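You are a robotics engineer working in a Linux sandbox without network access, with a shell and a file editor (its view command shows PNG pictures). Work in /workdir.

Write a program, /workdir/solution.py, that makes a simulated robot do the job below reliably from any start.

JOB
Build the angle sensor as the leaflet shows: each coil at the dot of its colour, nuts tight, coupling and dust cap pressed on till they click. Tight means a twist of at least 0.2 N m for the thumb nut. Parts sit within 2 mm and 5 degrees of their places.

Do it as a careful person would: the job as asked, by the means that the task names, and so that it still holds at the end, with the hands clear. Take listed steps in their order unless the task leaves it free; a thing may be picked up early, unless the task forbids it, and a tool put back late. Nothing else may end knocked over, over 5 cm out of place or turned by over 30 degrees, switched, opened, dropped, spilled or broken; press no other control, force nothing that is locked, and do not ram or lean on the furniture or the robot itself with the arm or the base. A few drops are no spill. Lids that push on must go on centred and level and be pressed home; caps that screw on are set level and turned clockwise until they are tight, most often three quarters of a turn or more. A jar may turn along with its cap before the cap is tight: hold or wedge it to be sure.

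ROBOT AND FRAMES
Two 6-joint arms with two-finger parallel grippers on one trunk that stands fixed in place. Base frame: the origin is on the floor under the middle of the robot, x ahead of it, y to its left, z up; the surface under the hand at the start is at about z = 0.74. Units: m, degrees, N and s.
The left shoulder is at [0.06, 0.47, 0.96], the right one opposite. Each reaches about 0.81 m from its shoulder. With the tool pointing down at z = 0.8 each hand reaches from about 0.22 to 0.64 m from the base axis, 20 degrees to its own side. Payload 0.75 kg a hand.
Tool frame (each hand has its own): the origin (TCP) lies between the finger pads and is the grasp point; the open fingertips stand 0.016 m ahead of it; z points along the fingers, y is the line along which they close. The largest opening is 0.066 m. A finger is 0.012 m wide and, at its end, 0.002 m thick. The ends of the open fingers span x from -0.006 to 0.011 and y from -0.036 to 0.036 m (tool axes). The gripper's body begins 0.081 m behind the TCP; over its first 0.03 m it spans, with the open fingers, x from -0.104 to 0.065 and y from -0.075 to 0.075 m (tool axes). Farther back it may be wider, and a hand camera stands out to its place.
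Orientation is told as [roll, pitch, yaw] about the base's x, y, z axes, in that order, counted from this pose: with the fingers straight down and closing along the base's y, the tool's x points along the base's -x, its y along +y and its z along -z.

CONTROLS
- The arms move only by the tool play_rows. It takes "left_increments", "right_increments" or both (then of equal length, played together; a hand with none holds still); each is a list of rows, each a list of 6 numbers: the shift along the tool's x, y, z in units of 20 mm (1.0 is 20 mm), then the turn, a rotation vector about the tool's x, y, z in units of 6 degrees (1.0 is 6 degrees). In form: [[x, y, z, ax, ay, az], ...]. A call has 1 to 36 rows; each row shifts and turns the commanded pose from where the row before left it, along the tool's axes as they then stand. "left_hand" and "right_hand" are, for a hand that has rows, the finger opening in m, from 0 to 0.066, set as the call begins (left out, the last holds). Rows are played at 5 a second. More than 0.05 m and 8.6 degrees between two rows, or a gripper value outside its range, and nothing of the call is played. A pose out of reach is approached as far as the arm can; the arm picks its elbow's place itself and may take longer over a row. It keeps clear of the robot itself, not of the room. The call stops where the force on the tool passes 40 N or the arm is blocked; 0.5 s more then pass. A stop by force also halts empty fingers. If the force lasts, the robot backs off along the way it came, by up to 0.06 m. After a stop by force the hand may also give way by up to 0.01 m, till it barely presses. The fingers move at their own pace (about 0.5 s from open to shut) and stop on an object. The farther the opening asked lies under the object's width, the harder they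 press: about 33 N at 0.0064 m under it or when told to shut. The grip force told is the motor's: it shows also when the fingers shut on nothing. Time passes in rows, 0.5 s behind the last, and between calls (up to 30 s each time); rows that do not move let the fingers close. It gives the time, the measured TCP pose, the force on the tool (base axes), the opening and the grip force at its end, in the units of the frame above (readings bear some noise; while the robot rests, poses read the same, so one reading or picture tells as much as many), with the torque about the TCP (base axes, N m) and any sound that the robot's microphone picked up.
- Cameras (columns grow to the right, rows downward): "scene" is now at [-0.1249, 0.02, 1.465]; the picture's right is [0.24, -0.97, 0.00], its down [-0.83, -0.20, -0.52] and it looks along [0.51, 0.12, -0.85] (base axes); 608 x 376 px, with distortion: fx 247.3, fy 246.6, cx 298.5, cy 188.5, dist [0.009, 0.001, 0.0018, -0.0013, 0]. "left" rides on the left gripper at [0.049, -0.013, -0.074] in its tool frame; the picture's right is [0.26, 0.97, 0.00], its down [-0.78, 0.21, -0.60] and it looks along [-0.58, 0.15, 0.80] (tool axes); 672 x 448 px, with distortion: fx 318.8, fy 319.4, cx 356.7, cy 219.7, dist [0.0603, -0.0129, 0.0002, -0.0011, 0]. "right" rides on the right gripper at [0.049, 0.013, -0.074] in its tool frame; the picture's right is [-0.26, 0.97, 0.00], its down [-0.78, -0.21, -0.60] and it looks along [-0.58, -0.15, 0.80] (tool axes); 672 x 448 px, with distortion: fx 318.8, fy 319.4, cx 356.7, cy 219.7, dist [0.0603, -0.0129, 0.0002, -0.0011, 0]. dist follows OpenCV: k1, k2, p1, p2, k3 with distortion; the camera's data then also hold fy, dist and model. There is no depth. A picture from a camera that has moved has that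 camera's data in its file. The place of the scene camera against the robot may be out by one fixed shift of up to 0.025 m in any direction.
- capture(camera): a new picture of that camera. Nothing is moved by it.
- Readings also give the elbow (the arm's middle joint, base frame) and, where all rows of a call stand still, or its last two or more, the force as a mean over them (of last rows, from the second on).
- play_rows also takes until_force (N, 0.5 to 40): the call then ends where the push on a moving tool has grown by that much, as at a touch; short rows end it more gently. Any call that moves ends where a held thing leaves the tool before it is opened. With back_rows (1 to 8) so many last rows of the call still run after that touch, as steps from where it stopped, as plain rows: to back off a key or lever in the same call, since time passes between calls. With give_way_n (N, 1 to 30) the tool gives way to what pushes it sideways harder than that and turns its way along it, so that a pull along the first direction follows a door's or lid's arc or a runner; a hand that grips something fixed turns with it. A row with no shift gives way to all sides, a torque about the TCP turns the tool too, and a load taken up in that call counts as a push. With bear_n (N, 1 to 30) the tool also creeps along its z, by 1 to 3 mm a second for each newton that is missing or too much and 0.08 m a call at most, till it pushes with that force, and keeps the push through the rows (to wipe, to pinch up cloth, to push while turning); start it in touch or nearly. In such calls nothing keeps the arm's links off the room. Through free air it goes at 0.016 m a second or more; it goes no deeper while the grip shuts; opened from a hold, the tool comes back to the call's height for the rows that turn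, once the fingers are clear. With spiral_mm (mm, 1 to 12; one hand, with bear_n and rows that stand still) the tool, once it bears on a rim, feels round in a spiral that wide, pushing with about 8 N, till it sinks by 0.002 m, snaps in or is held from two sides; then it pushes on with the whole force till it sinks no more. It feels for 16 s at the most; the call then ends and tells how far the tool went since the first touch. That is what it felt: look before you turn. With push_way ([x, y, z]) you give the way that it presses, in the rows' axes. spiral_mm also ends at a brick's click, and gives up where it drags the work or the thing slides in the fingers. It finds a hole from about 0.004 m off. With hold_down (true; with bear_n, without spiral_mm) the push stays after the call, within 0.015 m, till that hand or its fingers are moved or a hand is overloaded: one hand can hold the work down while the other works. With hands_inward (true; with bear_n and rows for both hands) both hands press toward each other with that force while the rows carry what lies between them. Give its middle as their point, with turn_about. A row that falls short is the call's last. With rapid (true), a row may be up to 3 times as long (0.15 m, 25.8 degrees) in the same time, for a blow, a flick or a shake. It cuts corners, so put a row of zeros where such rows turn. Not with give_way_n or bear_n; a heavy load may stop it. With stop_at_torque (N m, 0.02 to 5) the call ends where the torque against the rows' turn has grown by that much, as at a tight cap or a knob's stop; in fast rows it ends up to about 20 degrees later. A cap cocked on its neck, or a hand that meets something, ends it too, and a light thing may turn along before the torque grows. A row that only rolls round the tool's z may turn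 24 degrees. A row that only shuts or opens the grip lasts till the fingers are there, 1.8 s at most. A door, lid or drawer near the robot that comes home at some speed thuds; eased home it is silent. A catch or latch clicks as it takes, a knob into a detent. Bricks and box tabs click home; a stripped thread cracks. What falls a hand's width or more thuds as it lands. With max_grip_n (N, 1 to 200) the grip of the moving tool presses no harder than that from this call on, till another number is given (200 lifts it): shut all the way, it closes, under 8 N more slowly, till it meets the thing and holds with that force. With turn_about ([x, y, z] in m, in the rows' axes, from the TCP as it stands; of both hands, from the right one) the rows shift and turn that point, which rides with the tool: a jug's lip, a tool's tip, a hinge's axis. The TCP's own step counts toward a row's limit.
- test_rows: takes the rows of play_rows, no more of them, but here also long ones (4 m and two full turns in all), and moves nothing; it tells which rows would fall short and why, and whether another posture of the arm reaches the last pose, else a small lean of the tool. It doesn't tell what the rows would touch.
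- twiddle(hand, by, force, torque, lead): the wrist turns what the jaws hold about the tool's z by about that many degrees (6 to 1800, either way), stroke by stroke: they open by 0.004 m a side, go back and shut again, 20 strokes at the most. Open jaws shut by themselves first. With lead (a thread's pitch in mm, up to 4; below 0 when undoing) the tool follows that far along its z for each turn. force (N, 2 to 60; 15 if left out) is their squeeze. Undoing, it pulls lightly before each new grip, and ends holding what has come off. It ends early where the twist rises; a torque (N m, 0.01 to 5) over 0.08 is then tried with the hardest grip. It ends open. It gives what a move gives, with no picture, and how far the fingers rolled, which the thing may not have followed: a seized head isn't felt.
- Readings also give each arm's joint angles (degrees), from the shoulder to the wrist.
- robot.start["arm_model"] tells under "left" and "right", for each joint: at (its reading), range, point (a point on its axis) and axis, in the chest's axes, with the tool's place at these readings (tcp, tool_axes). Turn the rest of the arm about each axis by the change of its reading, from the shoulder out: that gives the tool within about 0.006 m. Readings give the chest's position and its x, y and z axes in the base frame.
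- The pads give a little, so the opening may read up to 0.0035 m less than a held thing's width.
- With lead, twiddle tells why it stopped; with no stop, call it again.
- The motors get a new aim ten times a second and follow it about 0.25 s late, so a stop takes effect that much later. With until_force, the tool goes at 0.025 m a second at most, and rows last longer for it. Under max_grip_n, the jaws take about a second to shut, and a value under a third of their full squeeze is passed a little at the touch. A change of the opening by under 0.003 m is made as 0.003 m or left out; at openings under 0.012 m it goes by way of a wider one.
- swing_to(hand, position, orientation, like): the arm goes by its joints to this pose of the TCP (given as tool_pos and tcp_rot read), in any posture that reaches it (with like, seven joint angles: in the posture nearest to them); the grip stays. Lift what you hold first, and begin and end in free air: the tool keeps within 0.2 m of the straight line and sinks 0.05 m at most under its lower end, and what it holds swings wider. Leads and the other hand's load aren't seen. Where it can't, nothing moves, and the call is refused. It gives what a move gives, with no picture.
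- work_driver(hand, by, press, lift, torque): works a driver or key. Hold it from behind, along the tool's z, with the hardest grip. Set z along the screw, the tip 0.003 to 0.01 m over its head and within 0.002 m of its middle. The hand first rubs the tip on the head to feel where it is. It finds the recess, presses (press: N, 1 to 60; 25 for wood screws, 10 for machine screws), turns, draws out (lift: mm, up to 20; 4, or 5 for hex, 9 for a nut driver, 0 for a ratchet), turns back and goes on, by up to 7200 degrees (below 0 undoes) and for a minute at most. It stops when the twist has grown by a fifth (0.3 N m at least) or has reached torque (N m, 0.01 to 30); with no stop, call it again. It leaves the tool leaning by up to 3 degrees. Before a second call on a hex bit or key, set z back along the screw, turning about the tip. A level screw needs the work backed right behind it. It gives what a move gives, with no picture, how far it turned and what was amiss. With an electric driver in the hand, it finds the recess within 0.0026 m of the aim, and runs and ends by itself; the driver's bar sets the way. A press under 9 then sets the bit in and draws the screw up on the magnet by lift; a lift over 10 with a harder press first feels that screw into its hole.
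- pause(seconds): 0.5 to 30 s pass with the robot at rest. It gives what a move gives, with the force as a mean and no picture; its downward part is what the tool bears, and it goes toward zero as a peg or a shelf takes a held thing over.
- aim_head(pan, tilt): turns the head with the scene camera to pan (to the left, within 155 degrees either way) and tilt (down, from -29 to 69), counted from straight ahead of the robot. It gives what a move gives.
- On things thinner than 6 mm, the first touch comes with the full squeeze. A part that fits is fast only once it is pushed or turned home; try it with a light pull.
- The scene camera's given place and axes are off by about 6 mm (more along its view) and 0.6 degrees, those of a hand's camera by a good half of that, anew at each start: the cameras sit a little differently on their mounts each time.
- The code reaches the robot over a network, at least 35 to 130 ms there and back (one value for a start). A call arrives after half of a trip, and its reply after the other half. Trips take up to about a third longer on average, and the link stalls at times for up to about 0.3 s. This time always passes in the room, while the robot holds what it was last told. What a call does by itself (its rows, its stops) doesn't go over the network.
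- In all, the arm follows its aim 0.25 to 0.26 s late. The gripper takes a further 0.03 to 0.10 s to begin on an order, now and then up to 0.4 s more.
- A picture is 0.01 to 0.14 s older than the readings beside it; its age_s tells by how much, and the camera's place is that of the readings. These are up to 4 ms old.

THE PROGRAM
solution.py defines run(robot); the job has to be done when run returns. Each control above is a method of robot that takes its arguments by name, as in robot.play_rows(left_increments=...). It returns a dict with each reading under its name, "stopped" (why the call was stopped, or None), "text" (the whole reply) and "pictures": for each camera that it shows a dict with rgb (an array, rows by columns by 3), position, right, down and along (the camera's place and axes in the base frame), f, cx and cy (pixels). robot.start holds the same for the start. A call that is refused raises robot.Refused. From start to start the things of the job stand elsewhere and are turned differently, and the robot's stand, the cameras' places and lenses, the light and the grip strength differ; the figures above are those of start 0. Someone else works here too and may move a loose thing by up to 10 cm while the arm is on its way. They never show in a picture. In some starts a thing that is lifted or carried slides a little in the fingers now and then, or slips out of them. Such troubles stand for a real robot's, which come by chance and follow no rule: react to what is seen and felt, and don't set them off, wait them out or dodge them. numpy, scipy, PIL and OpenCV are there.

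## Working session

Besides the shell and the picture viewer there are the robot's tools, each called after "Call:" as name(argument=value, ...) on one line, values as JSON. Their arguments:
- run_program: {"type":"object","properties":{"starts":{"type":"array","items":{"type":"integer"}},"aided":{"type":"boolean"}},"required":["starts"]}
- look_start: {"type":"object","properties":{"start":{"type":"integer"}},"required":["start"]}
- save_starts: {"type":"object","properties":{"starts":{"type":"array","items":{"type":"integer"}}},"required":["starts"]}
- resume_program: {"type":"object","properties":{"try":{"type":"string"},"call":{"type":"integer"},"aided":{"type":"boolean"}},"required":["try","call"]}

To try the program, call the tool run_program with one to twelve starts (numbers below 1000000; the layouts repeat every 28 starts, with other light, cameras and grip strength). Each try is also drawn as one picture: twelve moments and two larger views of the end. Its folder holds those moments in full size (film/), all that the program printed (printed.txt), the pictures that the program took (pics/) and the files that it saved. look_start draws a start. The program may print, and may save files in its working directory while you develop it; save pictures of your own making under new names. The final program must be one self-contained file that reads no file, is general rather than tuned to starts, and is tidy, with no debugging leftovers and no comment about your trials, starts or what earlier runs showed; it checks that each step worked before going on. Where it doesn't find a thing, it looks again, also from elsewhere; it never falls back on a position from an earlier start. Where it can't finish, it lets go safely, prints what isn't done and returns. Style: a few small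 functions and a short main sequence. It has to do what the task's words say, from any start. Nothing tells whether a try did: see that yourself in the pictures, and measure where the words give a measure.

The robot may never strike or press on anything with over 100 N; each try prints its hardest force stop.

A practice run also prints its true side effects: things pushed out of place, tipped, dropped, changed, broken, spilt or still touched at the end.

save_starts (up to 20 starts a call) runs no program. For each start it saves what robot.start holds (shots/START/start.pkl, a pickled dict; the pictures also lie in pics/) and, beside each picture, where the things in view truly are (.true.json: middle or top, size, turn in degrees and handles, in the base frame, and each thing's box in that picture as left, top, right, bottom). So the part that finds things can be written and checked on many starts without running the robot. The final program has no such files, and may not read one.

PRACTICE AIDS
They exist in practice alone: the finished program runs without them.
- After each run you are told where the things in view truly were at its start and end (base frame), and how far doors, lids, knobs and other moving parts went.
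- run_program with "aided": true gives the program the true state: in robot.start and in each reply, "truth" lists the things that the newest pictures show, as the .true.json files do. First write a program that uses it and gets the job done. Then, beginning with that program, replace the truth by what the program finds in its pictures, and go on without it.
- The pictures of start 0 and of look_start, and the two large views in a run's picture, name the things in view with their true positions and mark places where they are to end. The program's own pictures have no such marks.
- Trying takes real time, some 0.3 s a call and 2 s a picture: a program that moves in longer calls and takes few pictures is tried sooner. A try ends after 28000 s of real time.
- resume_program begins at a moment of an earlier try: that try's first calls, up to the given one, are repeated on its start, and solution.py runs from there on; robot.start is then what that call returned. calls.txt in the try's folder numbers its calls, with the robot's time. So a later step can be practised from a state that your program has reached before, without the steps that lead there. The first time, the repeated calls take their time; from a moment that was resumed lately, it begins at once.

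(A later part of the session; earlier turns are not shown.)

```bash
cd /workdir && wc -l src/*.py && cat src/h_hand.py && cat exp/slip.py
```

```text
    90 src/a_geom.py
   261 src/b_vis.py
   246 src/c_arm.py
    74 src/d_models.py
   294 src/e_bench.py
   245 src/f_survey.py
   246 src/g_plan.py
   256 src/h_hand.py
   519 src/i_build.py
  2231 total


# ---------------------------------------------------------------- taking parts up and setting them down

class Grip:
    """A part in a hand; hold is the tool's pose in the part's frame."""

    def __init__(self, arm, part, hold):
        self.arm, self.part, self.hold = arm, part, hold

    @property
    def place(self):
        return self.arm.tool @ inv(self.hold)

    def on_tool(self, points):
        return carry(inv(self.hold), points)

    def look(self, others=()):
        """Sees how the part truly sits; it swivels most easily about the line between the fingers."""
        view = self.arm.look()
        tool, kind = view.camera @ inv(self.arm.mount), self.part.kind
        guess = tool @ inv(self.hold)
        pivot = carry(guess, kind.grip)
        spread = spread_of([2, 0.6, 2], [1.5, 6, 2], tool[:3, :3], guess[:3, 3] - pivot)
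        best = Fit(guess, 0.0, 0, None)
        for swivel in (0, 12, -12, 25, -25, 45, -45):
            start = pose(pivot, turn(tool[:3, 1] * swivel * DEG)) @ pose(-pivot) @ guess
            fit = search_shape(view, kind.shape, start, spread, others, reach=18, reaches=(8, 6, 4, 3, 2, 2, 1.5))
            best = fit if fit.score > best.score + 0.05 * (swivel != 0) else best
            if best.score > 0.6 * kind.clarity:
                break
        log("held", view, self.arm, fit=best, kind=kind.name)
        note_fit("held", best, inv(self.hold), inv(tool) @ best.pose)
        if best.score < 0.3:
            raise Mishap("the %s does not show between the fingers" % kind.name)
        self.hold, self.part.pose = inv(best.pose) @ tool, best.pose
        return view


def close_look(bench, view, part):
    """The pose of a loose part as a near picture shows it, or None if it is not there."""
    kind, others = part.kind, bench.things([part])
    lever = part.pose[:3, 3] - part.middle
    place = search_shape(view, kind.shape, part.pose, spread_of([3, 3, 2], [4, 4, 5], lever=lever), others, 16, 3, (6, 4, 3, 2, 2, 1.5)).pose
    score = agreement([view], kind, place, others)
    if score < SURE:
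        floor = TABLE if not on_fixture(bench, part.middle) else kind.shape.lowest(part.pose)
        score, place = max((score + 0.05, place), recognise([view], kind, part.middle[:2], floor, others), key=lambda f: f[0])
    log("loose", view, None, fit=Fit(place, score, 0, None), kind=kind.name)
    note_fit("loose", Fit(place, score, 0, None), part.pose, place)
    if score < 0.4:
        return None
    if place[2, 2] > np.cos(3 * DEG) and abs(place[2, 3] - TABLE) < 2.5 * MM:
        upright = pose(np.r_[place[:2, 3], TABLE], rot_z(yaw_of(place)))
        place = fit_shape([view], kind.shape, upright, spread_of([2, 2, 0.2], [0.3, 0.3, 3]), others, (4, 3, 2, 1.5)).pose
    return place


def approach(bench, move, opening):
    """Brings the hand near the part and looks at it; tells whether it lies as was thought."""
    part, arm = move.part, move.arm
    bench.make_way(arm)
    bench.travel(arm, backed(part.pose @ move.hold, 0.05), opening=opening)
    place = close_look(bench, arm.look(), part)
    if place is None:
        bench.parts.remove(part)
        bench.doubted.append((part.kind, part.middle))
        search(bench, part.middle)
        return False
    change = step_between(part.pose @ move.hold, place @ move.hold)
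    part.pose = place
    return np.linalg.norm(change[:3]) < 5 * MM and np.linalg.norm(change[3:]) < 7 * DEG


def drag(arm, part, tip, way):
    """Hooks the shut fingertips into the part's bore and, if they sink in, draws it along this way of the tool."""
    tool, *way = (shifted(stop, part.middle + MM * UP - carry(way[0], tip)) for stop in way)
    arm.go(lifted(tool, 0.012))
    arm.settle(lifted(tool, 0.012), [tip], 1.2 * MM, 2 * MM)
    arm.follow([lifted(tool, 6 * MM), tool, arm.leaning(tool, 3 * MM)])
    note("hooked", (carry(arm.tool, tip) - part.middle) / MM)
    if carry(arm.tool, tip)[2] < part.middle[2] + part.kind.height / 2:
        arm.follow([arm.leaning(stop, 3 * MM) for stop in way])
        note("dragged", (carry(arm.tool, tip) - part.middle) / MM)
        part.pose = shifted(part.pose, (carry(arm.tool, tip) - part.middle) * [1, 1, 0])
    arm.goal = arm.joints
    arm.go(lifted(arm.tool, 0.04), 6 * MM)


def drag_out(bench, part):
    """Drags a bearing that is hard to take to where that is easier."""
    for _ in range(2):
        flat = part in bench.parts and abs(part.pose[2, 2]) > 0.98 and not on_fixture(bench, part.middle)
        now = hardship(bench, part, stances(part)[0]) if flat else 0
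        if now < 2.5:
            return
        poses = {arm: pressing_pose(bench, arm, part, part.middle + MM * UP, (0.0, 0.0), 0.5) for arm in bench.arms}
        arm = min(poses, key=lambda a: poses[a][0])
        cost, tool, tip = poses[arm]
        way, then = drag_way(bench, arm, part, tool, tip) if cost < np.clip(now, 6, AWKWARD) else (None, np.inf)
        note("drag", float(now), cost, arm.name, way is not None and (carry(way[-1], tip) - part.middle) / MM, float(then), int(np.arccos(-tool[2, 2]) / DEG))
        if then > now - 0.7:
            return
        if approach(bench, Move(part, arm, inv(part.pose) @ tool, None), 0.0):
            drag(arm, part, tip, [tool, *way])


def mark_obstacle(bench, arm, clear_of):
    """Notes that something stands under the fingertips."""
    for way in (1, -1):
        tip = carry(arm.tool, [0.004, way * (arm.width / 2 + 0.002), 0.015])
        cells = (np.linalg.norm(CHART.xy - tip[:2], axis=-1) < 0.005) & ~footprint(clear_of, 0.001)
        bench.relief[cells] = np.maximum(bench.relief[cells], tip[2])


def close_on(bench, move):
    """Lowers the open fingers round the part and shuts them."""
    part, arm, kind = move.part, move.arm, move.part.kind
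    tool, pinch = part.pose @ move.hold, carry(inv(move.hold), [kind.grip])

    def miss():
        return np.linalg.norm(carry(arm.tool, pinch) - carry(tool, pinch))

    arm.go(backed(tool, 0.02), opening=kind.width + 2 * SLACK, max_grip_n=60)
    arm.settle(backed(tool, 0.02), pinch, 1.2 * MM, 2 * MM)
    blocked = arm.move(tool, 5 * MM) or miss() > 6.5 * MM
    if not blocked:
        arm.learn()
        arm.settle(tool, pinch, 1.2 * MM, 1.0 * MM, 3)
    if blocked or miss() > 3.5 * MM:
        mark_obstacle(bench, arm, part)
        raise Mishap("something is in the way of the fingers")
    arm.grip(0)
    note("gripped", arm.width / MM, (carry(arm.tool, pinch) - carry(tool, pinch))[0] / MM, "q3", arm.joints[2] / DEG)
    if abs(arm.width + MM - kind.width) > 3 * MM:
        arm.grip(kind.width + 2 * SLACK)
        raise Mishap("the fingers did not close on the " + kind.name)
    held = inv(arm.tool) @ part.pose
    return Grip(arm, part, inv(shifted(held, carry(held, kind.grip) * [0, -1, 0])))


def threaded(bench, grip):
    """Whether the rods pass through the holes of the held part."""
    off = carry(inv(bench.base) @ grip.place, ROD_HOLES) - ROD_HOLES
    return grip.part.kind.keyed and np.linalg.norm(off[:, :2], axis=1).max() < 4 * MM and off[:, 2].max() < 0.054


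def level_out(grip):
    """Raises the low side of the held board or plate, which jams on a rod while it is cocked."""
    arm, place = grip.arm, grip.place
    arm.goal = arm.joints
    arm.move(pose(np.r_[place[:2, 3], carry(place, ROD_HOLES)[:, 2].max()], rot_z(yaw_of(place))) @ grip.hold, 2 * MM)


def take(bench, move):
    """Picks the part up and looks how it sits between the fingers; one that is on the rods or fast on the sensor is left there."""
    part, arm, astray = move.part, move.arm, on_fixture(bench, move.part.middle)
    grip = close_on(bench, move)
    bench.hold(grip)
    if astray and part.kind.keyed:
        level_out(grip)
    if threaded(bench, grip):
        grip.look(bench.things())
    elif astray and not part.kind.keyed and not arm.comes_free():
        release(bench)
    else:
        arm.go(lifted(arm.tool if astray else part.pose @ move.hold, bench.headroom(part.pose)))
        grip.look()
    return grip


def release(bench):
    """Opens the hand without disturbing what it holds, and backs off."""
    if bench.grip:
        arm, part, here = bench.grip.arm, bench.grip.part, bench.grip.arm.tool
        part.pose = bench.grip.place
        arm.relax()
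        arm.grip(part.kind.width + 2 * SLACK)
        bench.grip = None
        bench.parts.append(part)
        arm.go(backed(here, 0.05))


def set_down(bench, grip, places):
    """Puts the held part on the mat, in the first of these poses that is easy, or else in the easiest."""
    arm, best = grip.arm, (AWKWARD, None)
    for place in places:
        turns, costs = turns_about(bench, grip, place, LIFT)
        best = min(best, (costs.min(), turns[costs.argmin()]), key=lambda option: option[0])
        if best[0] < 3:
            break
    place = best[1]
    if place is None:
        raise Mishap("there is no place to put the %s down" % grip.part.kind.name)
    bench.travel(arm, lifted(place @ grip.hold, LIFT))
    with contextlib.suppress(Mishap):
        grip.look()
    tool, middle = place @ grip.hold, grip.on_tool([grip.part.shape.middle])
    arm.go(lifted(tool, 6 * MM))
    arm.settle(lifted(tool, 6 * MM), middle, 2 * MM, 1 * MM)
    arm.follow([lifted(tool, 3 * MM), tool, arm.leaning(tool, 1.5 * MM), arm.leaning(tool, 2.5 * MM)])
    release(bench)
    grip.part.pose = place


def choose(bench, kind, goal, regrasp):
    """The next move for a part of this kind: one that is astray on the sensor comes first, then one it would shut in."""
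    parts = [part for part in bench.parts if part.kind is kind]
    parts = [part for part in parts if on_fixture(bench, part.middle)] or parts
    for group in ([part for part in parts if len(parts) > 1 and shut_in(bench, part)], parts):
        move = group and plan(bench, group, goal(group[0]), regrasp)
        if move:
            return move
    return None


def fetch(bench, kind, goal):
    """Gets a part of this kind into a hand with a hold that suits the goal, regrasping on the mat as needed.
    A bearing that already sticks in its seat is not lifted, as the sensor would come along."""
    regrasp, searches = REGRASP, 0
    for part in [part for part in bench.parts if part.kind is kind is BEARING]:
        drag_out(bench, part)
    for _ in range(12):
        move = choose(bench, kind, goal, regrasp)
        if move is None:
            if searches == 2:
                break
            bench.parts = [part for part in bench.parts if part.kind is not kind]
            search(bench)
            searches += 1
        elif approach(bench, move, gape(kind)):
            if kind is BEARING and np.linalg.norm(move.part.middle[:2] - bench.base[:2, 3]) < 3 * MM:
                return Grip(move.arm, move.part, move.hold)
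            grip = take(bench, move)
            if move.place is None or not bench.grip or threaded(bench, grip):
                return grip
            set_down(bench, grip, itertools.chain([move.place], rests(bench, move.part, move.place[2, 2] < 0.7)))
            regrasp += 0.5
    raise Mishap("no %s was found that can be taken" % kind.name)


def recover(bench):
    """Gets the hands clear after a mishap; what is still held is put aside and what fell is looked for."""
    grip, spot = bench.grip, bench.grip and bench.grip.arm.tool[:3, 3]
    if grip and on_fixture(bench, spot) and (threaded(bench, grip) if grip.part.kind.keyed else not grip.arm.comes_free()):
        return release(bench)
    for arm in bench.arms:
        if arm.tool[2, 3] < BASE_TOP + 0.13:
            arm.relax()
            rising = [lifted(arm.tool, height) for height in np.arange(0.01, BASE_TOP + 0.14 - arm.tool[2, 3], 0.01)]
            arm.glide([tool for tool in rising if arm.room(tool) > -2 * DEG] or [arm.tool])
    if grip and grip.arm.width > 0.3 * grip.part.kind.width:
        set_down(bench, grip, rests(bench, grip.part, True))
    elif grip:
        bench.grip = None
        search(bench, spot)
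def run(robot):
    bench=recorded(robot)
    try:
        persist(bench,look_round,tries=3)
        t0=time.time();plain=Arm.grip
        def coils(): return [(np.array(t['centre']),t.get('tilt')) for t in last_truth() if t['name']=='coil']
        for k in range(200):
            if time.time()-t0>22*60: break
            mode='BC'[k%2]
            def grip(self,opening,**o):
                if opening==0 and mode=='B': return plain(self,0,max_grip_n=10)
                if opening==0 and mode=='C': return self.play([[0]*6]*2,0.0215)
                return plain(self,opening,**o)
            Arm.grip=grip
            parts=[p for p in bench.parts if 'coil' in p.kind.name and abs(p.pose[2,2])>.98 and .29<p.middle[0]<.6]
            if not parts: break
            part=parts[(k//6)%len(parts)];arm=bench.arms[0];part.pose=stances(part)[0]
            try:
                st=Station(bench,part,part.pose);st.check(bench,0);i=np.unravel_index(st.costs[0].argmin(),st.costs[0].shape)
                if st.costs[0][i]>3: bench.parts.remove(part);continue
                move=Move(part,arm,inv(part.pose)@st.tools[i],None)
                if not approach(bench,move,gape(part.kind)): continue
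                g=close_on(bench,move);bench.hold(g);tool=part.pose@move.hold;home=part.pose.copy();before=coils()
                F=CALLS[-1]['reply']['left_gripper_force'];w=arm.width
                try:
                    arm.go(lifted(tool,.05));h0=g.hold;g.look();arm.go(lifted(tool,.10),20*MM)
                    mine=min(coils(),key=lambda c:np.linalg.norm(c[0]-arm.tool[:3,3]))
                    if np.linalg.norm(mine[0]-arm.tool[:3,3])>.05: raise Mishap('unnoticed')
                    note('OK',mode,F,w/MM,step_between(inv(h0),inv(g.hold))/UNITS,mine[1])
                    arm.go(lifted(home@g.hold,.004),20*MM);arm.follow([home@g.hold,arm.leaning(home@g.hold,1.5*MM)]);release(bench);part.pose=home
                except Mishap as e:
                    z=arm.tool[2,3]-tool[2,3];bench.robot.pause(seconds=2);arm.grip(OPEN)
                    new=[c for c in coils() if all(np.linalg.norm(c[0]-b[0])>.002 or np.linalg.norm(b[0][:2]-home[:2,3])<.015 for b in before)]
                    note('SLIP',mode,F,round(z/MM),str(e)[:20],[(((c[0]-home[:3,3])/MM).round().tolist(),c[1]) for c in new])
                    bench.grip=None;arm.goal=arm.joints;arm.go(lifted(tool,.12));search(bench,home[:3,3])
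            except Mishap as e:
                note('!!',e);Arm.grip=plain
                with contextlib.suppress(Mishap): recover(bench)
        Arm.grip=plain
    finally: dump(bench)
```

```bash
cd /workdir && for d in runs/068_*; do echo $d B_ok $(grep -c "OK B" $d/notes.txt) C_ok $(grep -c "OK C" $d/notes.txt) B_slip $(grep -c "SLIP B" $d/notes.txt) C_slip $(grep -c "SLIP C" $d/notes.txt); done; cat t79.py; python t79.py 2>&1 | tail -50
```

```text
runs/068_start125 B_ok 39 C_ok 36 B_slip 2 C_slip 7
runs/068_start127 B_ok 6 C_ok 8 B_slip 2 C_slip 1
runs/068_start130 B_ok 44 C_ok 42 B_slip 0 C_slip 2
runs/068_start131 B_ok 38 C_ok 37 B_slip 1 C_slip 3
runs/068_start150 B_ok 42 C_ok 42 B_slip 0 C_slip 1
runs/068_start16 B_ok 39 C_ok 37 B_slip 1 C_slip 2
runs/068_start44 B_ok 42 C_ok 39 B_slip 0 C_slip 1
runs/068_start6 B_ok 44 C_ok 44 B_slip 2 C_slip 3
runs/068_start74 B_ok 18 C_ok 14 B_slip 3 C_slip 5
runs/068_start86 B_ok 19 C_ok 20 B_slip 3 C_slip 1
from dev import *
import os
for d in sorted(glob.glob('runs/0[3-9]*')):
    if not os.path.exists(d+'/log.pkl'): continue
    try: L=pickle.load(open(d+'/log.pkl','rb'))
    except Exception as e: continue
    C=L['calls']
    if not C or 'arms' not in C[0]: continue
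    for i,c in enumerate(C):
        r=c['reply']
        if 'left the tool' in (r.get('stopped') or ''):
            h=list(c['arms'])[0];j=i-1
            while 'play' not in C[j]['name']: j-=1
            p=C[j]['reply'];T=p.get('truth') or []
            if not T: continue
            t=min(T,key=lambda t:np.linalg.norm(np.array(t['centre'])-p[h+'_tool_pos']))
            g=max(k for k in range(i) if C[k]['args'].get(h+'_hand')==0)
            axes = Rotation.from_euler("xyz", p[h+"_tcp_rot"], degrees=True).as_matrix() @ DOWN
            tool=tool_pose(SIDES[h],joints_for(SIDES[h],pose(p[h+'_tool_pos'],axes))+L['arms'][h]['offsets'])
            old=[np.array(x['centre']) for k in range(i) for x in C[k]['reply'].get('truth') or [] if x['name']==t['name']]
            old=[o for o in old if np.linalg.norm(o-t['centre'])>.01]
            new=[(np.array(x['centre']),x.get('tilt')) for k in range(i,min(i+3,len(C))) for x in C[k]['reply'].get('truth') or [] if x['name']==t['name'] and all(np.linalg.norm(o-x['centre'])>.002 for o in old)]
            at=np.array(r[h+'_tool_pos'])+t['centre']-p[h+'_tool_pos']
            print(d[5:],c['n'],t['name'][-8:],'w%.1f'%(p[h+'_width']/MM),'F',p[h+'_gripper_force'],'calls since',i-g,'t %.1f'%(r['clock']-C[g]['reply']['clock']),'dz %d'%((r[h+'_tool_pos'][2]-C[g]['reply'][h+'_tool_pos'][2])/MM),'went',new and ((new[-1][0]-at)/MM).round(),new and new[-1][1],'xax',tool[:2,0].round(1))
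058_start102 581 spacer w24.3 F 33.1 calls since 1 t 2.3 dz 51 went [ -0.   1. -51.] 0 xax [ 1.  -0.1]
058_start86 265 coil w22.5 F 30.1 calls since 1 t 2.3 dz 50 went [ -4.   1. -50.] 0 xax [ 0.8 -0.6]
058_start86 449 nd plate w41.2 F 29.8 calls since 1 t 2.1 dz 40 went [ -2.  -1. -41.] 0 xax [-0.7  0.5]
058_start99 454  bearing w30.8 F 33.0 calls since 1 t 2.0 dz 41 went [  8.  -1. -44.] 0 xax [ 0. -1.]
067_start125 226 coil w22.9 F 33.2 calls since 3 t 4.1 dz 98 went [ -14.   65. -105.] 0 xax [-0.6 -0.6]
067_start127 252 coil w22.9 F 32.9 calls since 1 t 2.3 dz 49 went [-356.  336. -796.] 90 xax [-1. -0.]
067_start130 308 et shaft w11.0 F 32.5 calls since 1 t 2.0 dz 52 went [ -1.   2. -53.] 0 xax [-0.2  1. ]
067_start131 100  bearing w30.7 F 32.8 calls since 3 t 5.3 dz 112 went [  50.   68. -107.] 165 xax [-0.1  1. ]
067_start131 274 coil w22.7 F 32.4 calls since 1 t 2.7 dz 48 went [ 214.  462. -788.] 180 xax [-0.8  0.6]
067_start150 226 coil w22.4 F 33.2 calls since 1 t 2.4 dz 49 went [ -1.   1. -50.] 0 xax [-0.8  0.5]
067_start150 269 coil w22.6 F 32.8 calls since 1 t 2.3 dz 48 went [ 30.  -6. -49.] 90 xax [-0.1 -1. ]
067_start44 497  bearing w30.9 F 32.9 calls since 1 t 1.9 dz 38 went [ -0.  -1. -39.] 0 xax [0.1 1. ]
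068_start125 287 coil w23.2 F 9.0 calls since 18 t 21.5 dz 94 went [ -34.   51. -101.] 90 xax [0.9 0.5]
068_start125 603 coil w23.2 F 10.0 calls since 15 t 19.1 dz 49 went [ -3.  -8. -48.] 0 xax [-1.   0.1]
068_start125 738 coil w23.4 F 9.2 calls since 1 t 2.6 dz 50 went [ -2.  33. -50.] 0 xax [-1.   0.3]
068_start125 825 coil w22.9 F 10.0 calls since 1 t 2.2 dz 51 went [-11. -18. -53.] 90 xax [1.  0.1]
068_start125 842 coil w22.9 F 9.8 calls since 18 t 32.2 dz 48 went [-18. -24. -49.] 91 xax [ 1.  -0.1]
068_start125 962 coil w23.6 F 9.9 calls since 15 t 20.2 dz 57 went [-23.  10. -52.] 90 xax [-0.1 -1. ]
068_start125 1132 coil w22.9 F 9.5 calls since 18 t 18.6 dz 88 went [ 10.  39. -89.] 0 xax [-1.   0.2]
068_start125 1163 coil w23.6 F 9.7 calls since 14 t 18.1 dz 45 went [  1.  -3. -46.] 0 xax [-1.  0.]
068_start125 1226 coil w23.2 F 9.5 calls since 17 t 21.0 dz 28 went [ 18.  10. -30.] 90 xax [-1.  0.]
068_start127 158 coil w23.5 F 8.9 calls since 3 t 3.4 dz 101 went [  -7.   33. -108.] 0 xax [-1. -0.]
068_start127 315 coil w23.5 F 8.8 calls since 1 t 2.7 dz 51 went [ 64.  -3. -51.] 180 xax [-0.5 -0.9]
068_start127 336 coil w23.3 F 9.7 calls since 22 t 29.1 dz 49 went [-40. -37. -51.] 90 xax [-0.7  0.7]
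068_start130 719 coil w23.0 F 6.9 calls since 21 t 27.3 dz 98 went [  -9.   41. -102.] 90 xax [-1. -0.]
068_start131 450 coil w23.0 F 8.7 calls since 1 t 2.6 dz 50 went [-12.   6. -50.] 0 xax [-0.8  0.6]
068_start131 470 coil w23.4 F 9.7 calls since 21 t 33.0 dz 6 went [ 8. 48. -8.] 90 xax [ 1.  -0.1]
068_start131 753 coil w23.4 F 9.7 calls since 18 t 25.7 dz 37 went [ -3.  -3. -44.] 0 xax [1. 0.]
068_start131 983 coil w23.0 F 6.5 calls since 15 t 24.0 dz 47 went [  5.   7. -46.] 0 xax [1.  0.1]
068_start150 998 coil w23.2 F 5.2 calls since 15 t 18.9 dz 44 went [ -1.   3. -48.] 0 xax [ 0.9 -0.4]
068_start16 394 coil w23.6 F 9.9 calls since 19 t 30.7 dz 49 went [ -2.   2. -43.] 0 xax [1.  0.3]
068_start16 974 coil w23.6 F 10.1 calls since 17 t 27.8 dz 40 went [  7.  -4. -46.] 0 xax [ 0.2 -1. ]
068_start16 987 coil w23.4 F 9.4 calls since 1 t 2.5 dz 50 went [-27.  27. -51.] 0 xax [0.6 0.8]
068_start44 540 coil w23.1 F 6.9 calls since 21 t 22.8 dz 98 went [ -66. -114. -105.] 0 xax [1.  0.1]
068_start6 280 coil w23.5 F 9.9 calls since 18 t 24.2 dz 28 went [ 144.  347. -770.] 90 xax [-1.   0.2]
068_start6 883 coil w22.9 F 8.9 calls since 1 t 2.0 dz 49 went [ -1.  -2. -49.] 0 xax [0.8 0.6]
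068_start6 977 coil w22.9 F 10.5 calls since 14 t 16.8 dz 45 went [ -9.  20. -50.] 90 xax [0.8 0.6]
068_start6 1023 coil w22.9 F 9.1 calls since 1 t 2.3 dz 49 went [  2.  -3. -49.] 0 xax [0.9 0.4]
068_start6 1099 coil w22.9 F 10.1 calls since 18 t 20.0 dz 5 went [-30.  37.  -6.] 0 xax [0.9 0.4]
068_start74 109 coil w22.8 F 12.4 calls since 14 t 23.4 dz 33 went [ -2.  -1. -39.] 0 xax [-1. -0.]
068_start74 196 coil w23.4 F 15.4 calls since 14 t 18.3 dz 41 went [ -1.   5. -36.] 0 xax [1. 0.]
068_start74 285 coil w22.8 F 8.7 calls since 16 t 25.1 dz 40 went [ -3.  11. -47.] 0 xax [-1.  0.]
068_start74 354 coil w22.8 F 10.2 calls since 1 t 2.4 dz 47 went [ -2. -14. -48.] 0 xax [-1. -0.]
068_start74 398 coil w22.8 F 9.2 calls since 14 t 18.2 dz 48 went [ 36.  29. -49.] 90 xax [-1.   0.1]
068_start74 572 coil w23.1 F 12.1 calls since 20 t 24.2 dz 12 went [  7.  14. -13.] 0 xax [ 1. -0.]
068_start74 654 coil w20.5 F 0.1 calls since 5 t 5.5 dz 3 went [ 0. -1. -1.] 109 xax [1. 0.]
068_start86 159 coil w23.0 F 8.4 calls since 3 t 3.9 dz 104 went [ -36.   72. -106.] 90 xax [1.  0.2]
068_start86 369 coil w23.0 F 8.0 calls since 1 t 2.7 dz 50 went [ -9. -21. -51.] 90 xax [0.9 0.4]
068_start86 631 coil w23.0 F 7.6 calls since 3 t 4.1 dz 89 went [ 61.  73. -91.] 90 xax [1. 0.]
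068_start86 727 coil w23.0 F 8.5 calls since 20 t 22.4 dz 33 went [ 21.  80. -34.] 90 xax [ 0.8 -0.5]
```

```bash
cd /workdir && cat src/c_arm.py src/e_bench.py
```

```text
# ---------------------------------------------------------------- the arms

SIDES = {"left": -1, "right": 1}
DOWN = np.diag([-1.0, 1.0, -1.0])
UPPER_ARM, UPPER_ARM_BEND, FOREARM, HAND = np.hypot(0.0595, 0.3), np.arctan2(0.0595, 0.3), 0.3, 0.1997
JOINT_LOW = np.array([-75, -98, 28, -169, 10, -169]) * DEG
JOINT_HIGH = np.array([125, 68, 170, 169, 121, 169]) * DEG
FRICTION, FRICTION_PER_SAG = np.array([0.2, 0.1, 0.04, 0.04, 0.06, 0.15]) * DEG, 0.55
STIFFNESS = np.array([3, 4.7, 4, 1, 2.4, 0.2]) / DEG
SCATTER, DRIFT, LOST = (0.6 * MM) ** 2, (0.35 * MM) ** 2, (15 * MM) ** 2  # variances: of a move, per move, after a stop
ROW_UNITS = np.array([20 * MM] * 3 + [6 * DEG] * 3)
OPEN = 0.066
FINGER = np.array([(14.6, -1.4, 9.2, 0.2, 2.3), (-42, -26, 24.3, 5, 27), (-47, -28, 28, 5.4, 29), (-54, -29, 29.8, 6, 30),
                   (-61, -29, 26, 6, 30), (-81, -24, 22, 4, 30)]) * MM  # sections: z, span in x, span in y
PALM = np.array([(-30, 30), (-75, 75), (-106, -81)])


def box_points(x, y, z, pitch):
    """Points on the faces of a box whose spans are given in mm."""
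    lines = [np.linspace(low, high, int((high - low) / pitch) + 2) for low, high in (x, y, z)]
    grid = np.stack(np.meshgrid(*lines), -1).reshape(-1, 3)
    return grid[((grid == grid.min(0)) | (grid == grid.max(0))).any(1)] * MM


def box_gap(coordinates, spans):
    """How far points, given as their x, y and z, lie outside a box with these spans."""
    beyond = np.array([np.maximum(low - c, c - high) for c, (low, high) in zip(coordinates, spans)])
    return np.linalg.norm(np.maximum(beyond, 0), axis=0) + np.minimum(beyond.max(0), 0)


def finger_points(opening, heights, across):
    """Points round one finger's sections at these heights along the tool."""
    x0, x1, y0, y1 = (np.interp(-heights, -FINGER[:, 0], column)[:, None] for column in FINGER.T[1:])
    a, b = (g.ravel() for g in np.meshgrid(np.linspace(0, 1, across), [0, 0.5, 1]))
    points = np.broadcast_arrays(x0 + a * (x1 - x0), opening / 2 + y0 + b * (y1 - y0), heights[:, None])
    return np.stack(points, -1).reshape(-1, 3)


@functools.lru_cache(64)
def gripper_points(side, opening):
    finger = finger_points(opening, np.r_[14.6:-20:-3.5, -20:-82:-6] * MM, 6)
    camera = box_points((-7.5, 7.5), (-7.5, 7.5), (-15, 0), 5) @ turn(np.array([-0.15 * side, -0.62, 0])).T
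    return np.vstack([finger, finger * [1, -1, 1], camera + np.array([49, 13 * side, -74]) * MM,
                      box_points(*PALM, 12), box_points((30, 60), (-20, 20), (-104, -90), 10),
                      box_points((-104, -66), (-48, 48), (-145, -105), 19), box_points((-36, 36), (-36, 36), (-230, -106), 30)])


def shoulder(side):
    return np.array([0.06, -0.47 * side, 0.96])


def tool_pose(side, q):
    heading = rot_z(side * q[0])
    reach = UPPER_ARM * rot_y(q[1] + UPPER_ARM_BEND)[:, 2] + FOREARM * rot_y(q[1] + q[2])[:, 2]
    axes = heading @ rot_y(q[1] + q[2]) @ rot_z(side * q[3]) @ rot_y(q[4]) @ rot_z(side * q[5])
    return pose(shoulder(side) + heading @ reach + HAND * axes[:, 2], axes)


def joints_for(side, tool):
    """Joint angles for a tool pose or a stack of them; a pose out of reach gives a straight elbow."""
    wrist = tool[..., :3, 3] - HAND * tool[..., :3, 2] - shoulder(side)
    heading = np.arctan2(wrist[..., 1], wrist[..., 0])
    out, up = np.hypot(wrist[..., 0], wrist[..., 1]), wrist[..., 2]
    bend = np.arccos(np.clip((out ** 2 + up ** 2 - UPPER_ARM ** 2 - FOREARM ** 2) / (2 * UPPER_ARM * FOREARM), -1, 1))
    lean = np.arctan2(out, up) - np.arctan2(FOREARM * np.sin(bend), UPPER_ARM + FOREARM * np.cos(bend))
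    ch, sh, cp, sp = np.cos(heading), np.sin(heading), np.cos(lean + bend), np.sin(lean + bend)
    forearm = np.stack([ch * cp, sh * cp, -sp, -sh, ch, 0 * ch, ch * sp, sh * sp, cp], -1).reshape(heading.shape + (3, 3))
    m = forearm @ tool[..., :3, :3]
    return np.stack([side * heading, lean - UPPER_ARM_BEND, bend + UPPER_ARM_BEND,
                     side * np.arctan2(m[..., 1, 2], m[..., 0, 2]), np.arccos(np.clip(m[..., 2, 2], -1, 1)),
                     side * np.arctan2(m[..., 2, 1], -m[..., 2, 0])], -1)


def jacobian(side, q):
    tool = tool_pose(side, q)
    return np.array([step_between(tool, tool_pose(side, q + step)) for step in 1e-5 * np.eye(6)]).T / 1e-5


def sag(side, q):
    """How far the joints give under the weight of the arm."""
    lever = -jacobian(side, q)[2]
    upper, fore = lever[1] - lever[2], FOREARM * np.sin(q[1] + q[2])
    hand = lever[2] - fore
    return np.array([0, 3 * upper + 2.1 * fore + 0.5 * hand, 1.9 * fore + hand, 3.3 * lever[3], 1.6 * lever[4], 0]) * DEG


def line_between(a, b, stride, swing=7 * DEG):
    """Poses along the straight way from a to b, b included."""
    step = step_between(a, b)
    count = max(1, int(np.ceil(max(np.linalg.norm(step[:3]) / stride, np.linalg.norm(step[3:]) / swing) - 0.05)))
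    return [nudged(a, step * (k + 1) / count) for k in range(count)]


class Arm:
    """One arm. Poses are true ones: the joints' offsets, sag and friction are allowed for here."""

    def __init__(self, robot, name):
        self.robot, self.name, self.side = robot, name, SIDES[name]
        self.offsets, self.way, self.doubt = np.zeros(6), np.zeros(6), np.full(6, LOST)
        self.heard = ""
        self.take(robot.start)
        self.goal, self.command = self.joints, self.reading
        self.nominal_mount = self.mount = inv(self.reading) @ camera_pose(robot.start["pictures"][name])
        self.lens = View(robot.start["pictures"][name], self.mount)
        self.mask_fingers(self.lens)

    def take(self, reply):
        axes = Rotation.from_euler("xyz", reply[self.name + "_tcp_rot"], degrees=True).as_matrix() @ DOWN
        self.reading = pose(reply[self.name + "_tool_pos"], axes)
        self.width, self.twist = reply[self.name + "_width"], -axes[:, 2] @ reply[self.name + "_wrist_torque"]
        self.load = reply[self.name + "_ft_force"][2]
        self.heard += reply.get("heard") or ""

    @property
    def joints(self):
        return joints_for(self.side, self.reading) + self.offsets

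    @property
    def tool(self):
        return tool_pose(self.side, self.joints)

    def room(self, tools):
        """The least room that any joint has left in these poses; a stretched arm is unsteady and needs more."""
        q = joints_for(self.side, tools) - self.offsets
        return np.minimum((q - JOINT_LOW) * [1, 1, 0.3, 1, 1, 1], JOINT_HIGH - q).min(-1)

    def aim(self, tool):
        """The pose to command next so that the tool comes to this one."""
        q = joints_for(self.side, tool)
        self.way = np.clip(self.way + (q - self.goal) / (0.04 * DEG), -1, 1)
        self.goal = q
        give = sag(self.side, q)
        q = q - self.offsets - give + (FRICTION + FRICTION_PER_SAG * abs(give)) * self.way
        return tool_pose(self.side, np.clip(q, JOINT_LOW - 4 * DEG, JOINT_HIGH + 4 * DEG))

    def rows_to(self, command, rapid):
        rows = []
        for stop in line_between(self.command, command, 45 * MM, (24 if rapid else 8) * DEG):
            step = inv(self.command) @ stop
            row = np.round(np.r_[step[:3, 3], turn_of(step[:3, :3])] / ROW_UNITS, 2)
            self.command = self.command @ pose((row * ROW_UNITS)[:3], turn((row * ROW_UNITS)[3:]))
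            rows.append(row.tolist())
        return rows

    def play(self, rows, opening=None, **options):
        """Plays the rows and returns why they stopped short, if they did; losing a part is a mishap."""
        if opening is not None:
            options[self.name + "_hand"] = float(np.clip(opening, 0, OPEN))
        for first in range(0, len(rows), 36):
            reply = self.robot.play_rows(**{self.name + "_increments": rows[first:first + 36]}, **options)
            self.take(reply)
            stopped = reply["stopped"] or next((key for key in reply if "out of reach" in key), None)
            if stopped:
                note("STOP", stopped[:110])
                self.goal, self.command, self.doubt = self.joints, self.reading, np.full(6, LOST)
                if "left the tool" in stopped:
                    raise Slip("the part slipped out of the fingers")
                return stopped
        return None

    def follow(self, tools, **options):
        return self.play([row for tool in tools for row in self.rows_to(self.aim(tool), "rapid" in options)], **options)

    def learn(self, rows=1):
        """After a move through free air, puts a fair share of the error down to the commanded pose."""
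        error = step_between(tool_pose(self.side, self.goal - self.offsets), self.reading)
        stretch = 0.85 / np.tan(np.clip(self.goal[2] - UPPER_ARM_BEND, 0.3, 1.4) / 2)
        doubt = self.doubt + DRIFT * rows
        gain = doubt / (doubt + SCATTER * np.array([1, 1, stretch ** 2, 1, 1, 1]))
        self.goal, self.command, self.doubt = self.joints, nudged(self.command, gain * error), (1 - gain) * doubt

    def move(self, tool, stride=20 * MM, **options):
        return self.follow(line_between(tool_pose(self.side, self.goal), tool, stride), **options)

    def glide(self, tools, **options):
        """Follows poses that lie in free air."""
        if self.follow(tools, **options):
            raise Mishap("the arm met something on its way")
        self.learn(len(tools))

    def go(self, tool, stride=10 * MM, **options):
        self.glide(line_between(tool_pose(self.side, self.goal), tool, stride), **options)

    def settle(self, tool, points, sideways, height, tries=5):
        """Corrects the tool's pose till points that ride with it are that near their places, or it rests on something."""
        for _ in range(tries):
            miss = carry(self.tool, points) - carry(tool, points)
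            if np.linalg.norm(miss[:, :2], axis=1).max() < sideways and abs(miss[:, 2].mean()) < height or self.load > 15:
                break
            self.go(tool)

    def relax(self):
        """Stops pressing on whatever the tool touches."""
        here = self.tool
        self.goal, self.way = self.joints, np.zeros(6)
        self.follow([here] * 2)

    def comes_free(self):
        """Pulls lightly and tells whether what the fingers hold comes along, and does so with little force."""
        here, self.goal = self.tool, self.joints
        for heights in ((2, 4, 6), (6.5, 7)):
            self.follow([shifted(here, z * MM * UP) for z in heights])
            if self.tool[2, 3] - here[2, 3] > max(2.5, 1.2 - 0.4 * self.load) * MM:
                return True
        self.relax()
        return False

    def leaning(self, tool, depth):
        """The pose to aim at so that the shoulder alone presses down by this much."""
        q = joints_for(self.side, tool)
        return tool_pose(self.side, q + np.eye(6)[1] * depth / np.linalg.norm(tool[:2, 3] - shoulder(self.side)[:2]))

    def pressing(self, tool, point, force):
        """The pose to aim at so that a point that rides with the tool presses straight down with this force."""
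        q = joints_for(self.side, tool)
        load = np.r_[-force * UP, np.cross(tool[:3, :3] @ point, -force * UP)]
        return tool_pose(self.side, q + jacobian(self.side, q).T @ load / STIFFNESS)

    def swing(self, tool):
        command = self.aim(tool)
        self.take(self.robot.swing_to(
            hand=self.name, position=command[:3, 3].tolist(),
            orientation=Rotation.from_matrix(command[:3, :3] @ DOWN).as_euler("xyz", degrees=True).tolist(),
            like=np.insert(joints_for(self.side, command) / DEG, 2, 0).tolist()))
        self.command = command

    def grip(self, opening, **options):
        return self.play([[0] * 6], opening, **options)

    def look(self):
        picture = self.robot.capture(camera=self.name)["pictures"][self.name]
        read = joints_for(self.side, camera_pose(picture) @ inv(self.nominal_mount))
        view = View(picture, tool_pose(self.side, read + self.offsets) @ self.mount)
        view.read_joints = read
        self.mask_fingers(view)
        return view

    def mask_fingers(self, view):
        for (top, *_), (bottom, *_) in zip(FINGER, FINGER[1:]):
            for way in (1, -1):
                pixels = view.pixels(finger_points(self.width, np.linspace(top, bottom, 5), 5) * [1, way, 1], self.mount)
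                hull = cv2.convexHull(np.rint(pixels[pixels[:, 0] > -999]).astype(np.int32))
                cv2.fillConvexPoly(view.free, hull, 0)
                cv2.polylines(view.free, [hull], True, 0, 7 if top == FINGER[0, 0] else 15)


# ---------------------------------------------------------------- the bench: where things are and what is in the way

class Chart:
    """A grid over the table, rows along x and columns along y."""

    def __init__(self, pitch, x=(0.0, 0.96), y=(-0.72, 0.72)):
        self.pitch, self.corner = pitch, np.array([x[0], y[0]])
        self.xy = np.stack(np.meshgrid(np.arange(*x, pitch), np.arange(*y, pitch), indexing="ij"), -1)

    def points(self, z):
        return np.dstack([self.xy, np.full(self.xy.shape[:2], z)])

    def cells(self, points):
        index = np.clip(np.rint((points[..., :2] - self.corner) / self.pitch), 0, np.array(self.xy.shape[:2]) - 1).astype(int)
        return index[..., 0], index[..., 1]


CHART = Chart(3 * MM)
PLATFORM_EDGE, PLATFORM_TOP = 0.185, 0.836


def disc(diameter):
    """A round kernel for masks on the chart."""
    size = int(diameter / CHART.pitch / 2) * 2 + 1
    return cv2.getStructuringElement(cv2.MORPH_ELLIPSE, (size, size))


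def opened(mask, diameter):
    return cv2.morphologyEx(mask.astype(np.uint8), cv2.MORPH_OPEN, disc(diameter)) > 0


def grown(mask, by):
    return cv2.dilate(mask.astype(np.uint8), disc(2 * by)) > 0


def on_fixture(bench, points, margin=0.0):
    return (abs(carry(inv(bench.base), points)[..., :2]) < np.array(FIXTURE) * MM + margin).all(-1)


def footprint(part, margin):
    """The cells of the chart that a part covers."""
    near = np.linalg.norm(CHART.xy - part.middle[:2], axis=-1) < part.shape.size + margin
    if part.kind.long:
        near[near] = part.shape.gap(carry(inv(part.pose), CHART.points(part.middle[2])[near])) < margin
        near |= np.linalg.norm(CHART.xy - carry(part.pose, part.kind.paint[0][0].mean(0))[:2], axis=-1) < part.kind.patch + margin
    return near


def skyline(bench, covered, least_size):
    """Heights to keep above where something large covers the mat behind the work, as the leaning leaflet does."""
    solid = opened(covered & (CHART.xy[..., 0] > bench.base[0, 3]) & ~on_fixture(bench, CHART.points(TABLE), 0.015), 0.03)
    _, labels = cv2.connectedComponents(solid.astype(np.uint8))
    tall = grown(np.isin(labels, labels[opened(solid, least_size)]), 0.012)
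    return TABLE + tall * np.minimum(0.05 + 1.6 * np.cumsum(tall, 0) * CHART.pitch, 0.28)


class Bench:
    def __init__(self, robot):
        self.robot = robot
        self.arms = [Arm(robot, name) for name in SIDES]
        self.base, self.sensor, self.sightings, self.dots = None, BASE, [], np.zeros((len(DOTS), BLUE + 1))
        self.parts, self.fitted, self.doubted, self.grip, self.shaft = [], [], [], None, None
        self.relief = np.full(CHART.xy.shape[:2], PLATFORM_TOP)
        self.top = self.bare = self.mat = self.dark = None
        self.chance = np.random.default_rng(0)

    def things(self, but=()):
        """Shapes and poses of the sensor as far as it is built, of its shaft while that leans, and of the loose parts."""
        return [(self.sensor, self.base)] + [(p.shape, p.pose) for p in [self.shaft] + self.parts if p and p not in but]

    def hold(self, grip):
        self.grip, self.parts = grip, [part for part in self.parts if part is not grip.part]

    def headroom(self, place):
        """How far to lift a part from this pose before it can be carried off."""
        top = BASE_TOP + (0.08 if SHAFT in self.fitted else 0.058)
        return top + 0.012 - place[2, 3] if on_fixture(self, place[:3, 3]) else 0.05

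    def gap(self, points, but=(), within=0.05):
        """How far sets of points (last but one axis) keep from everything on the bench, up to within."""
        flat = points.reshape(-1, 3)
        platform = np.hypot(*np.maximum(flat[:, ::2] - [PLATFORM_EDGE, PLATFORM_TOP], 0).T) - 4 * MM
        gaps = np.minimum(np.minimum(flat[:, 2] - self.relief[CHART.cells(flat)], platform), within)
        low = np.flatnonzero(flat[:, 2] < BASE_TOP + 0.09 + within)
        some = flat[low]
        least, most = some.min(0, initial=9) - within, some.max(0, initial=-9) + within
        for shape, place in self.things(but):
            middle = carry(place, shape.middle)
            if ((middle + shape.size > least) & (middle - shape.size < most)).all():
                near = low[np.einsum("ij,ij->i", some - middle, some - middle) < (shape.size + within) ** 2]
                gaps[near] = np.minimum(gaps[near], shape.gap(carry(inv(place), flat[near])))
        return gaps.reshape(points.shape[:-1]).min(-1)

    def pin_gap(self, tools, opening):
        """How far the fingers and the palm keep from the rods and the shaft's tip, which are too thin to be met by a cloud of points."""
        pins = [rod + (z,) for rod in RODS for z in range(55, 0, -5)] + [(0, 0, 77)] * (SHAFT in self.fitted)
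        x, y, z = np.moveaxis((carry(self.base, np.array(pins) * MM) - tools[:, None, :3, 3]) @ tools[:, :3, :3], -1, 0)
        x0, x1, y0, y1 = (np.interp(-z, -FINGER[:, 0], column) for column in FINGER.T[1:])
        fingers = box_gap((x, abs(y) - opening / 2, z), ((x0, x1), (y0, y1), FINGER[[-1, 0], 0]))
        palm = np.interp(box_gap((x, y, z), PALM * MM), [-0.02, 2 * MM, 0.012, 1], [-0.02, -MM, 5 * MM, 1])
        return np.minimum(fingers - MM, palm).min(1)

    def clearance(self, tools, cloud, but=(), within=0.05):
        """For each of a stack of tool poses, the gap of a cloud of points that rides with the tool and begins at a fingertip."""
        tools = np.asarray(tools)
        points = cloud @ np.swapaxes(tools[:, :3, :3], 1, 2) + tools[:, None, :3, 3]
        gaps = np.concatenate([self.gap(points[k:k + 12], but, within) for k in range(0, len(points), 12)])
        return np.minimum(gaps, self.pin_gap(tools, 2 * cloud[0, 1]))

    def way_out(self, arm, tool, cloud):
        """Poses straight above the tool, from itself up to where it has plenty of room."""
        tools = np.array([shifted(tool, height * UP) for height in np.arange(0, 0.07, 0.012)])
        roomy = (self.clearance(tools, cloud, within=0.02) > 0.01) | (np.roll(arm.room(tools), -1) < -DEG)
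        return list(tools[:np.argmax(np.r_[roomy[:-1], True]) + 1])

    def travel(self, arm, tool, **options):
        """Takes the tool to a pose in free air, arching over what lies between."""
        cloud = gripper_points(arm.side, options.get("opening", arm.width))[::2]
        if self.grip and self.grip.arm is arm:
            cloud = np.vstack([cloud, self.grip.on_tool(self.grip.part.shape.points[::3])])
        up, down = (self.way_out(arm, end, cloud) for end in (tool_pose(arm.side, arm.goal), tool))
        start, end, best = joints_for(arm.side, up[-1]), joints_for(arm.side, down[-1]), None
        for arch in np.array([0, 4, 8, 14, 22, 32]) * DEG:
            def at(t):
                return tool_pose(arm.side, start + t * (end - start) - [0, arch * np.sin(np.pi * t), 0, 0, 0, 0])
            probes = [at(t) for t in np.linspace(0, 1, 25)]
            gaps = self.clearance(probes, cloud)
            merit = min((gaps - min(gaps[0], gaps[-1], 0.03)).min(), -0.003) - 0.001 * arch
            if best is None or merit > best[0]:
                steps = abs(np.array([step_between(a, b) for a, b in zip(probes, probes[1:])]))
                count = max(np.linalg.norm(steps[:, :3], axis=1).sum() / 0.032, np.linalg.norm(steps[:, 3:], axis=1).sum() / (6 * DEG))
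                t = np.linspace(0, 1, int(count) + 2)[1:]
                best = merit, [at(k) for k in t - 0.04 * np.sin(2 * np.pi * t)]
            if merit > -0.004:
                break
        note("travel", len(up), len(down), best[0] / MM)
        arm.glide(up[1:] + best[1], **options)
        if down[1:]:
            arm.glide(down[::-1])

    def park(self, arm):
        if np.linalg.norm(arm.tool[:3, 3] - parked(arm)[:3, 3]) > 0.03:
            self.travel(arm, parked(arm))

    def make_way(self, arm):
        for other in self.arms:
            if other is not arm:
                self.park(other)


def parked(arm):
    return pose([0.28, -0.46 * arm.side, 1.02], DOWN)


def tool_axes(heading, tilt, roll=0.0):
    """Tool axes with the fingers leaning from straight down toward a heading."""
    angles = np.stack(np.broadcast_arrays(heading, -np.asarray(tilt), roll), -1)
    return Rotation.from_euler("ZYZ", angles.reshape(-1, 3)).as_matrix() @ DOWN


def stack(places, axes):
    out = np.tile(np.eye(4), (len(axes), 1, 1))
    out[:, :3, :3], out[:, :3, 3] = axes, places
    return out


def heading_to(arm, point):
    way = np.asarray(point)[..., :2] - shoulder(arm.side)[:2]
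    return np.arctan2(way[..., 1], way[..., 0])


def viewpoints(bench, arm, target, distances, rolls=(0,), margin=0.03):
    """Safe tool poses from which the hand camera has the target in the clear part of its picture."""
    grid = np.meshgrid(np.arange(-75, 76, 25) * DEG, np.arange(-20, 51, 10) * DEG, np.array(rolls) * DEG, distances)
    swerve, tilt, roll, distance = (g.ravel() for g in grid)
    axes = tool_axes(heading_to(arm, target) + swerve, tilt, roll)
    ahead = carry(arm.mount, np.outer(distance, unit(np.array([0, -0.29, 1]))))
    tools = stack(target - (axes @ ahead[..., None])[..., 0], axes)
    tools = tools[arm.room(tools) > 2 * DEG]
    return tools[bench.clearance(tools, gripper_points(arm.side, OPEN)[::3]) > margin] if len(tools) else tools


# ---------------------------------------------------------------- finding the base and calibrating the arms

def find_fixture(view):
    """A rough pose of the base, from the blue plate that shows round it, and how well that fits."""
    pixels = view.pixels(CHART.points(BASE_TOP - 5 * MM))
    red, green, blue = np.moveaxis(view.sample(view.rgb, pixels) + 12.0, -1, 0)
    blueness = np.clip(np.log(blue / np.maximum(red, green)) / 0.1 - 1, -1, 1)
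    blueness *= view.shows(pixels)
    offsets = np.stack(np.mgrid[-50:51, -50:51], -1) * CHART.pitch / MM
    best = (-np.inf,)
    for yaw in np.arange(-90, 90, 4) * DEG:
        beyond = (abs(offsets @ rot_z(yaw)[:2, :2]) - FIXTURE).max(-1)
        blue_part = (beyond < 0) & (np.linalg.norm(offsets, axis=-1) > 70)
        rest = (beyond < 18) & ~blue_part
        match = cv2.filter2D(blueness.astype(np.float32), -1, (blue_part / blue_part.sum() - rest / rest.sum()) / 2)
        cell = np.unravel_index(match.argmax(), match.shape)
        best = max(best, (match[cell], yaw, cell))
    return pose(np.r_[CHART.xy[best[2]], BASE_TOP], rot_z(best[1])), best[0]


def sight_base(bench, arm):
    """Looks at the base with a camera whose pose is still uncertain and notes what it sees."""
    view = arm.look()
    rough, _ = find_fixture(view)
    guesses = [rough @ pose(axes=rot_z(a * DEG)) for a in (0, -4, 4, 180, 176, 184)]
    if any(s[0] is arm for s in bench.sightings):
        guesses = [bench.base] + guesses
    best = None
    for guess in guesses:
        fit = search_shape(view, BASE, guess, spread_of(12, 4, lever=guess[:3, 3] - view.camera[:3, 3]), reach=22, count=2,
                           reaches=(8, 6, 4, 3, 3, 2, 2, 1.5))
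        if best is None or fit.score > best.score:
            best = fit
        if best.score > 0.55 and bench.sightings:
            break
    log("base", view, arm, fit=best)
    if best.score > 0.36 and best.count > 250:
        noise = np.linalg.inv(best.information) + spread_of(0.2, 0.05)
        bench.sightings.append((arm, view.read_joints, inv(view.camera) @ best.pose, np.linalg.cholesky(np.linalg.inv(noise)).T))
        if len(bench.sightings) == 1:
            bench.base = best.pose
        colours = view.colours(carry(best.pose, np.c_[DOTS, np.zeros(len(DOTS))] * MM))
        bench.dots += colours[:, None] == np.arange(BLUE + 1)
        calibrate(bench)


def calibrate(bench):
    """Finds the base's pose, the joints' offsets and the cameras' mounts that explain all sightings."""
    sigma = np.tile(np.r_[np.array([1, 1, 1, 2.5, 2.5, 3]) * DEG, [2.2 * MM] * 3, [0.35 * DEG] * 3], 2)
    first = pose(np.r_[bench.base[:2, 3], BASE_TOP], rot_z(yaw_of(bench.base)))

    def adopt(x):
        bench.base = nudged(first, np.array([x[0], x[1], 0, 0, 0, x[2]]) * 0.01)
        for arm, values in zip(bench.arms, (x[3:] * sigma).reshape(2, 12)):
            arm.goal = arm.goal + values[:6] - arm.offsets
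            arm.offsets, arm.mount = values[:6], nudged(arm.nominal_mount, values[6:])

    def misfit(x):
        adopt(x)
        return np.concatenate([x[3:]] + [
            weight @ step_between(bench.base, tool_pose(arm.side, joints + arm.offsets) @ arm.mount @ seen)
            for arm, joints, seen, weight in bench.sightings])

    now = np.concatenate([np.r_[arm.offsets, step_between(arm.nominal_mount, arm.mount)] for arm in bench.arms])
    adopt(least_squares(misfit, np.r_[0, 0, 0, now / sigma], loss="soft_l1", f_scale=2, max_nfev=25).x)


def overview(bench):
    """Finds the base roughly with the head camera, and what stands tall behind it."""
    found = []
    for pan, tilt in ((0, 50), (0, 40), (25, 50), (-25, 50)):
        bench.robot.aim_head(pan=pan, tilt=tilt)
        picture = bench.robot.capture(camera="scene")["pictures"]["scene"]
        view = View(picture, camera_pose(picture))
        found.append(find_fixture(view) + (view,))
        log("scene", view, None, found=found[-1][:2])
        if found[-1][1] > 0.45:
            break
    bench.base, _, view = max(found, key=lambda f: f[1])
    bench.relief = np.maximum(PLATFORM_TOP, skyline(bench, view.colours(CHART.points(TABLE)) != MAT, 0.17))
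    return view


def calibrate_arm(bench, arm):
    """Sights the base from postures that differ as much as they can."""
    tools = viewpoints(bench, arm, bench.base[:3, 3], (0.22, 0.27, 0.33, 0.39), (-140, -90, -45, 0, 45, 90, 140), 0.045)
    eyes = (tools @ arm.mount)[:, :3, 3] - bench.base[:3, 3]
    quality = unit(eyes)[:, 2] / np.linalg.norm(eyes, axis=1)
    joints = joints_for(arm.side, tools) * [3, 2, 2, 1.5, 1.5, 0.7]
    chosen = [np.argmax(quality * (1 - 0.3 * abs(joints[:, 5])))]
    while len(chosen) < 9:
        apart = np.linalg.norm(joints[:, None] - joints[chosen], axis=-1).min(1)
        chosen.append(np.argmax(apart * quality ** 2))
    for index in chosen[:1] + sorted(chosen[1:], key=lambda k: joints[k, 5]):
        bench.travel(arm, tools[index])
        sight_base(bench, arm)
    bench.park(arm)


def find_base(bench):
    """Finds the base and calibrates both arms on it; returns the head camera's view, set right by the base."""
    for arm in bench.arms:
        arm.swing(parked(arm))
    view = overview(bench)
    rough = bench.base
    for arm in sorted(bench.arms, key=lambda a: np.linalg.norm(shoulder(a.side) - rough[:3, 3])):
        calibrate_arm(bench, arm)
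    view.camera = shifted(view.camera, bench.base[:3, 3] - rough[:3, 3])
    bench.relief = np.maximum(PLATFORM_TOP, skyline(bench, view.colours(CHART.points(TABLE)) != MAT, 0.17))
    return view
```

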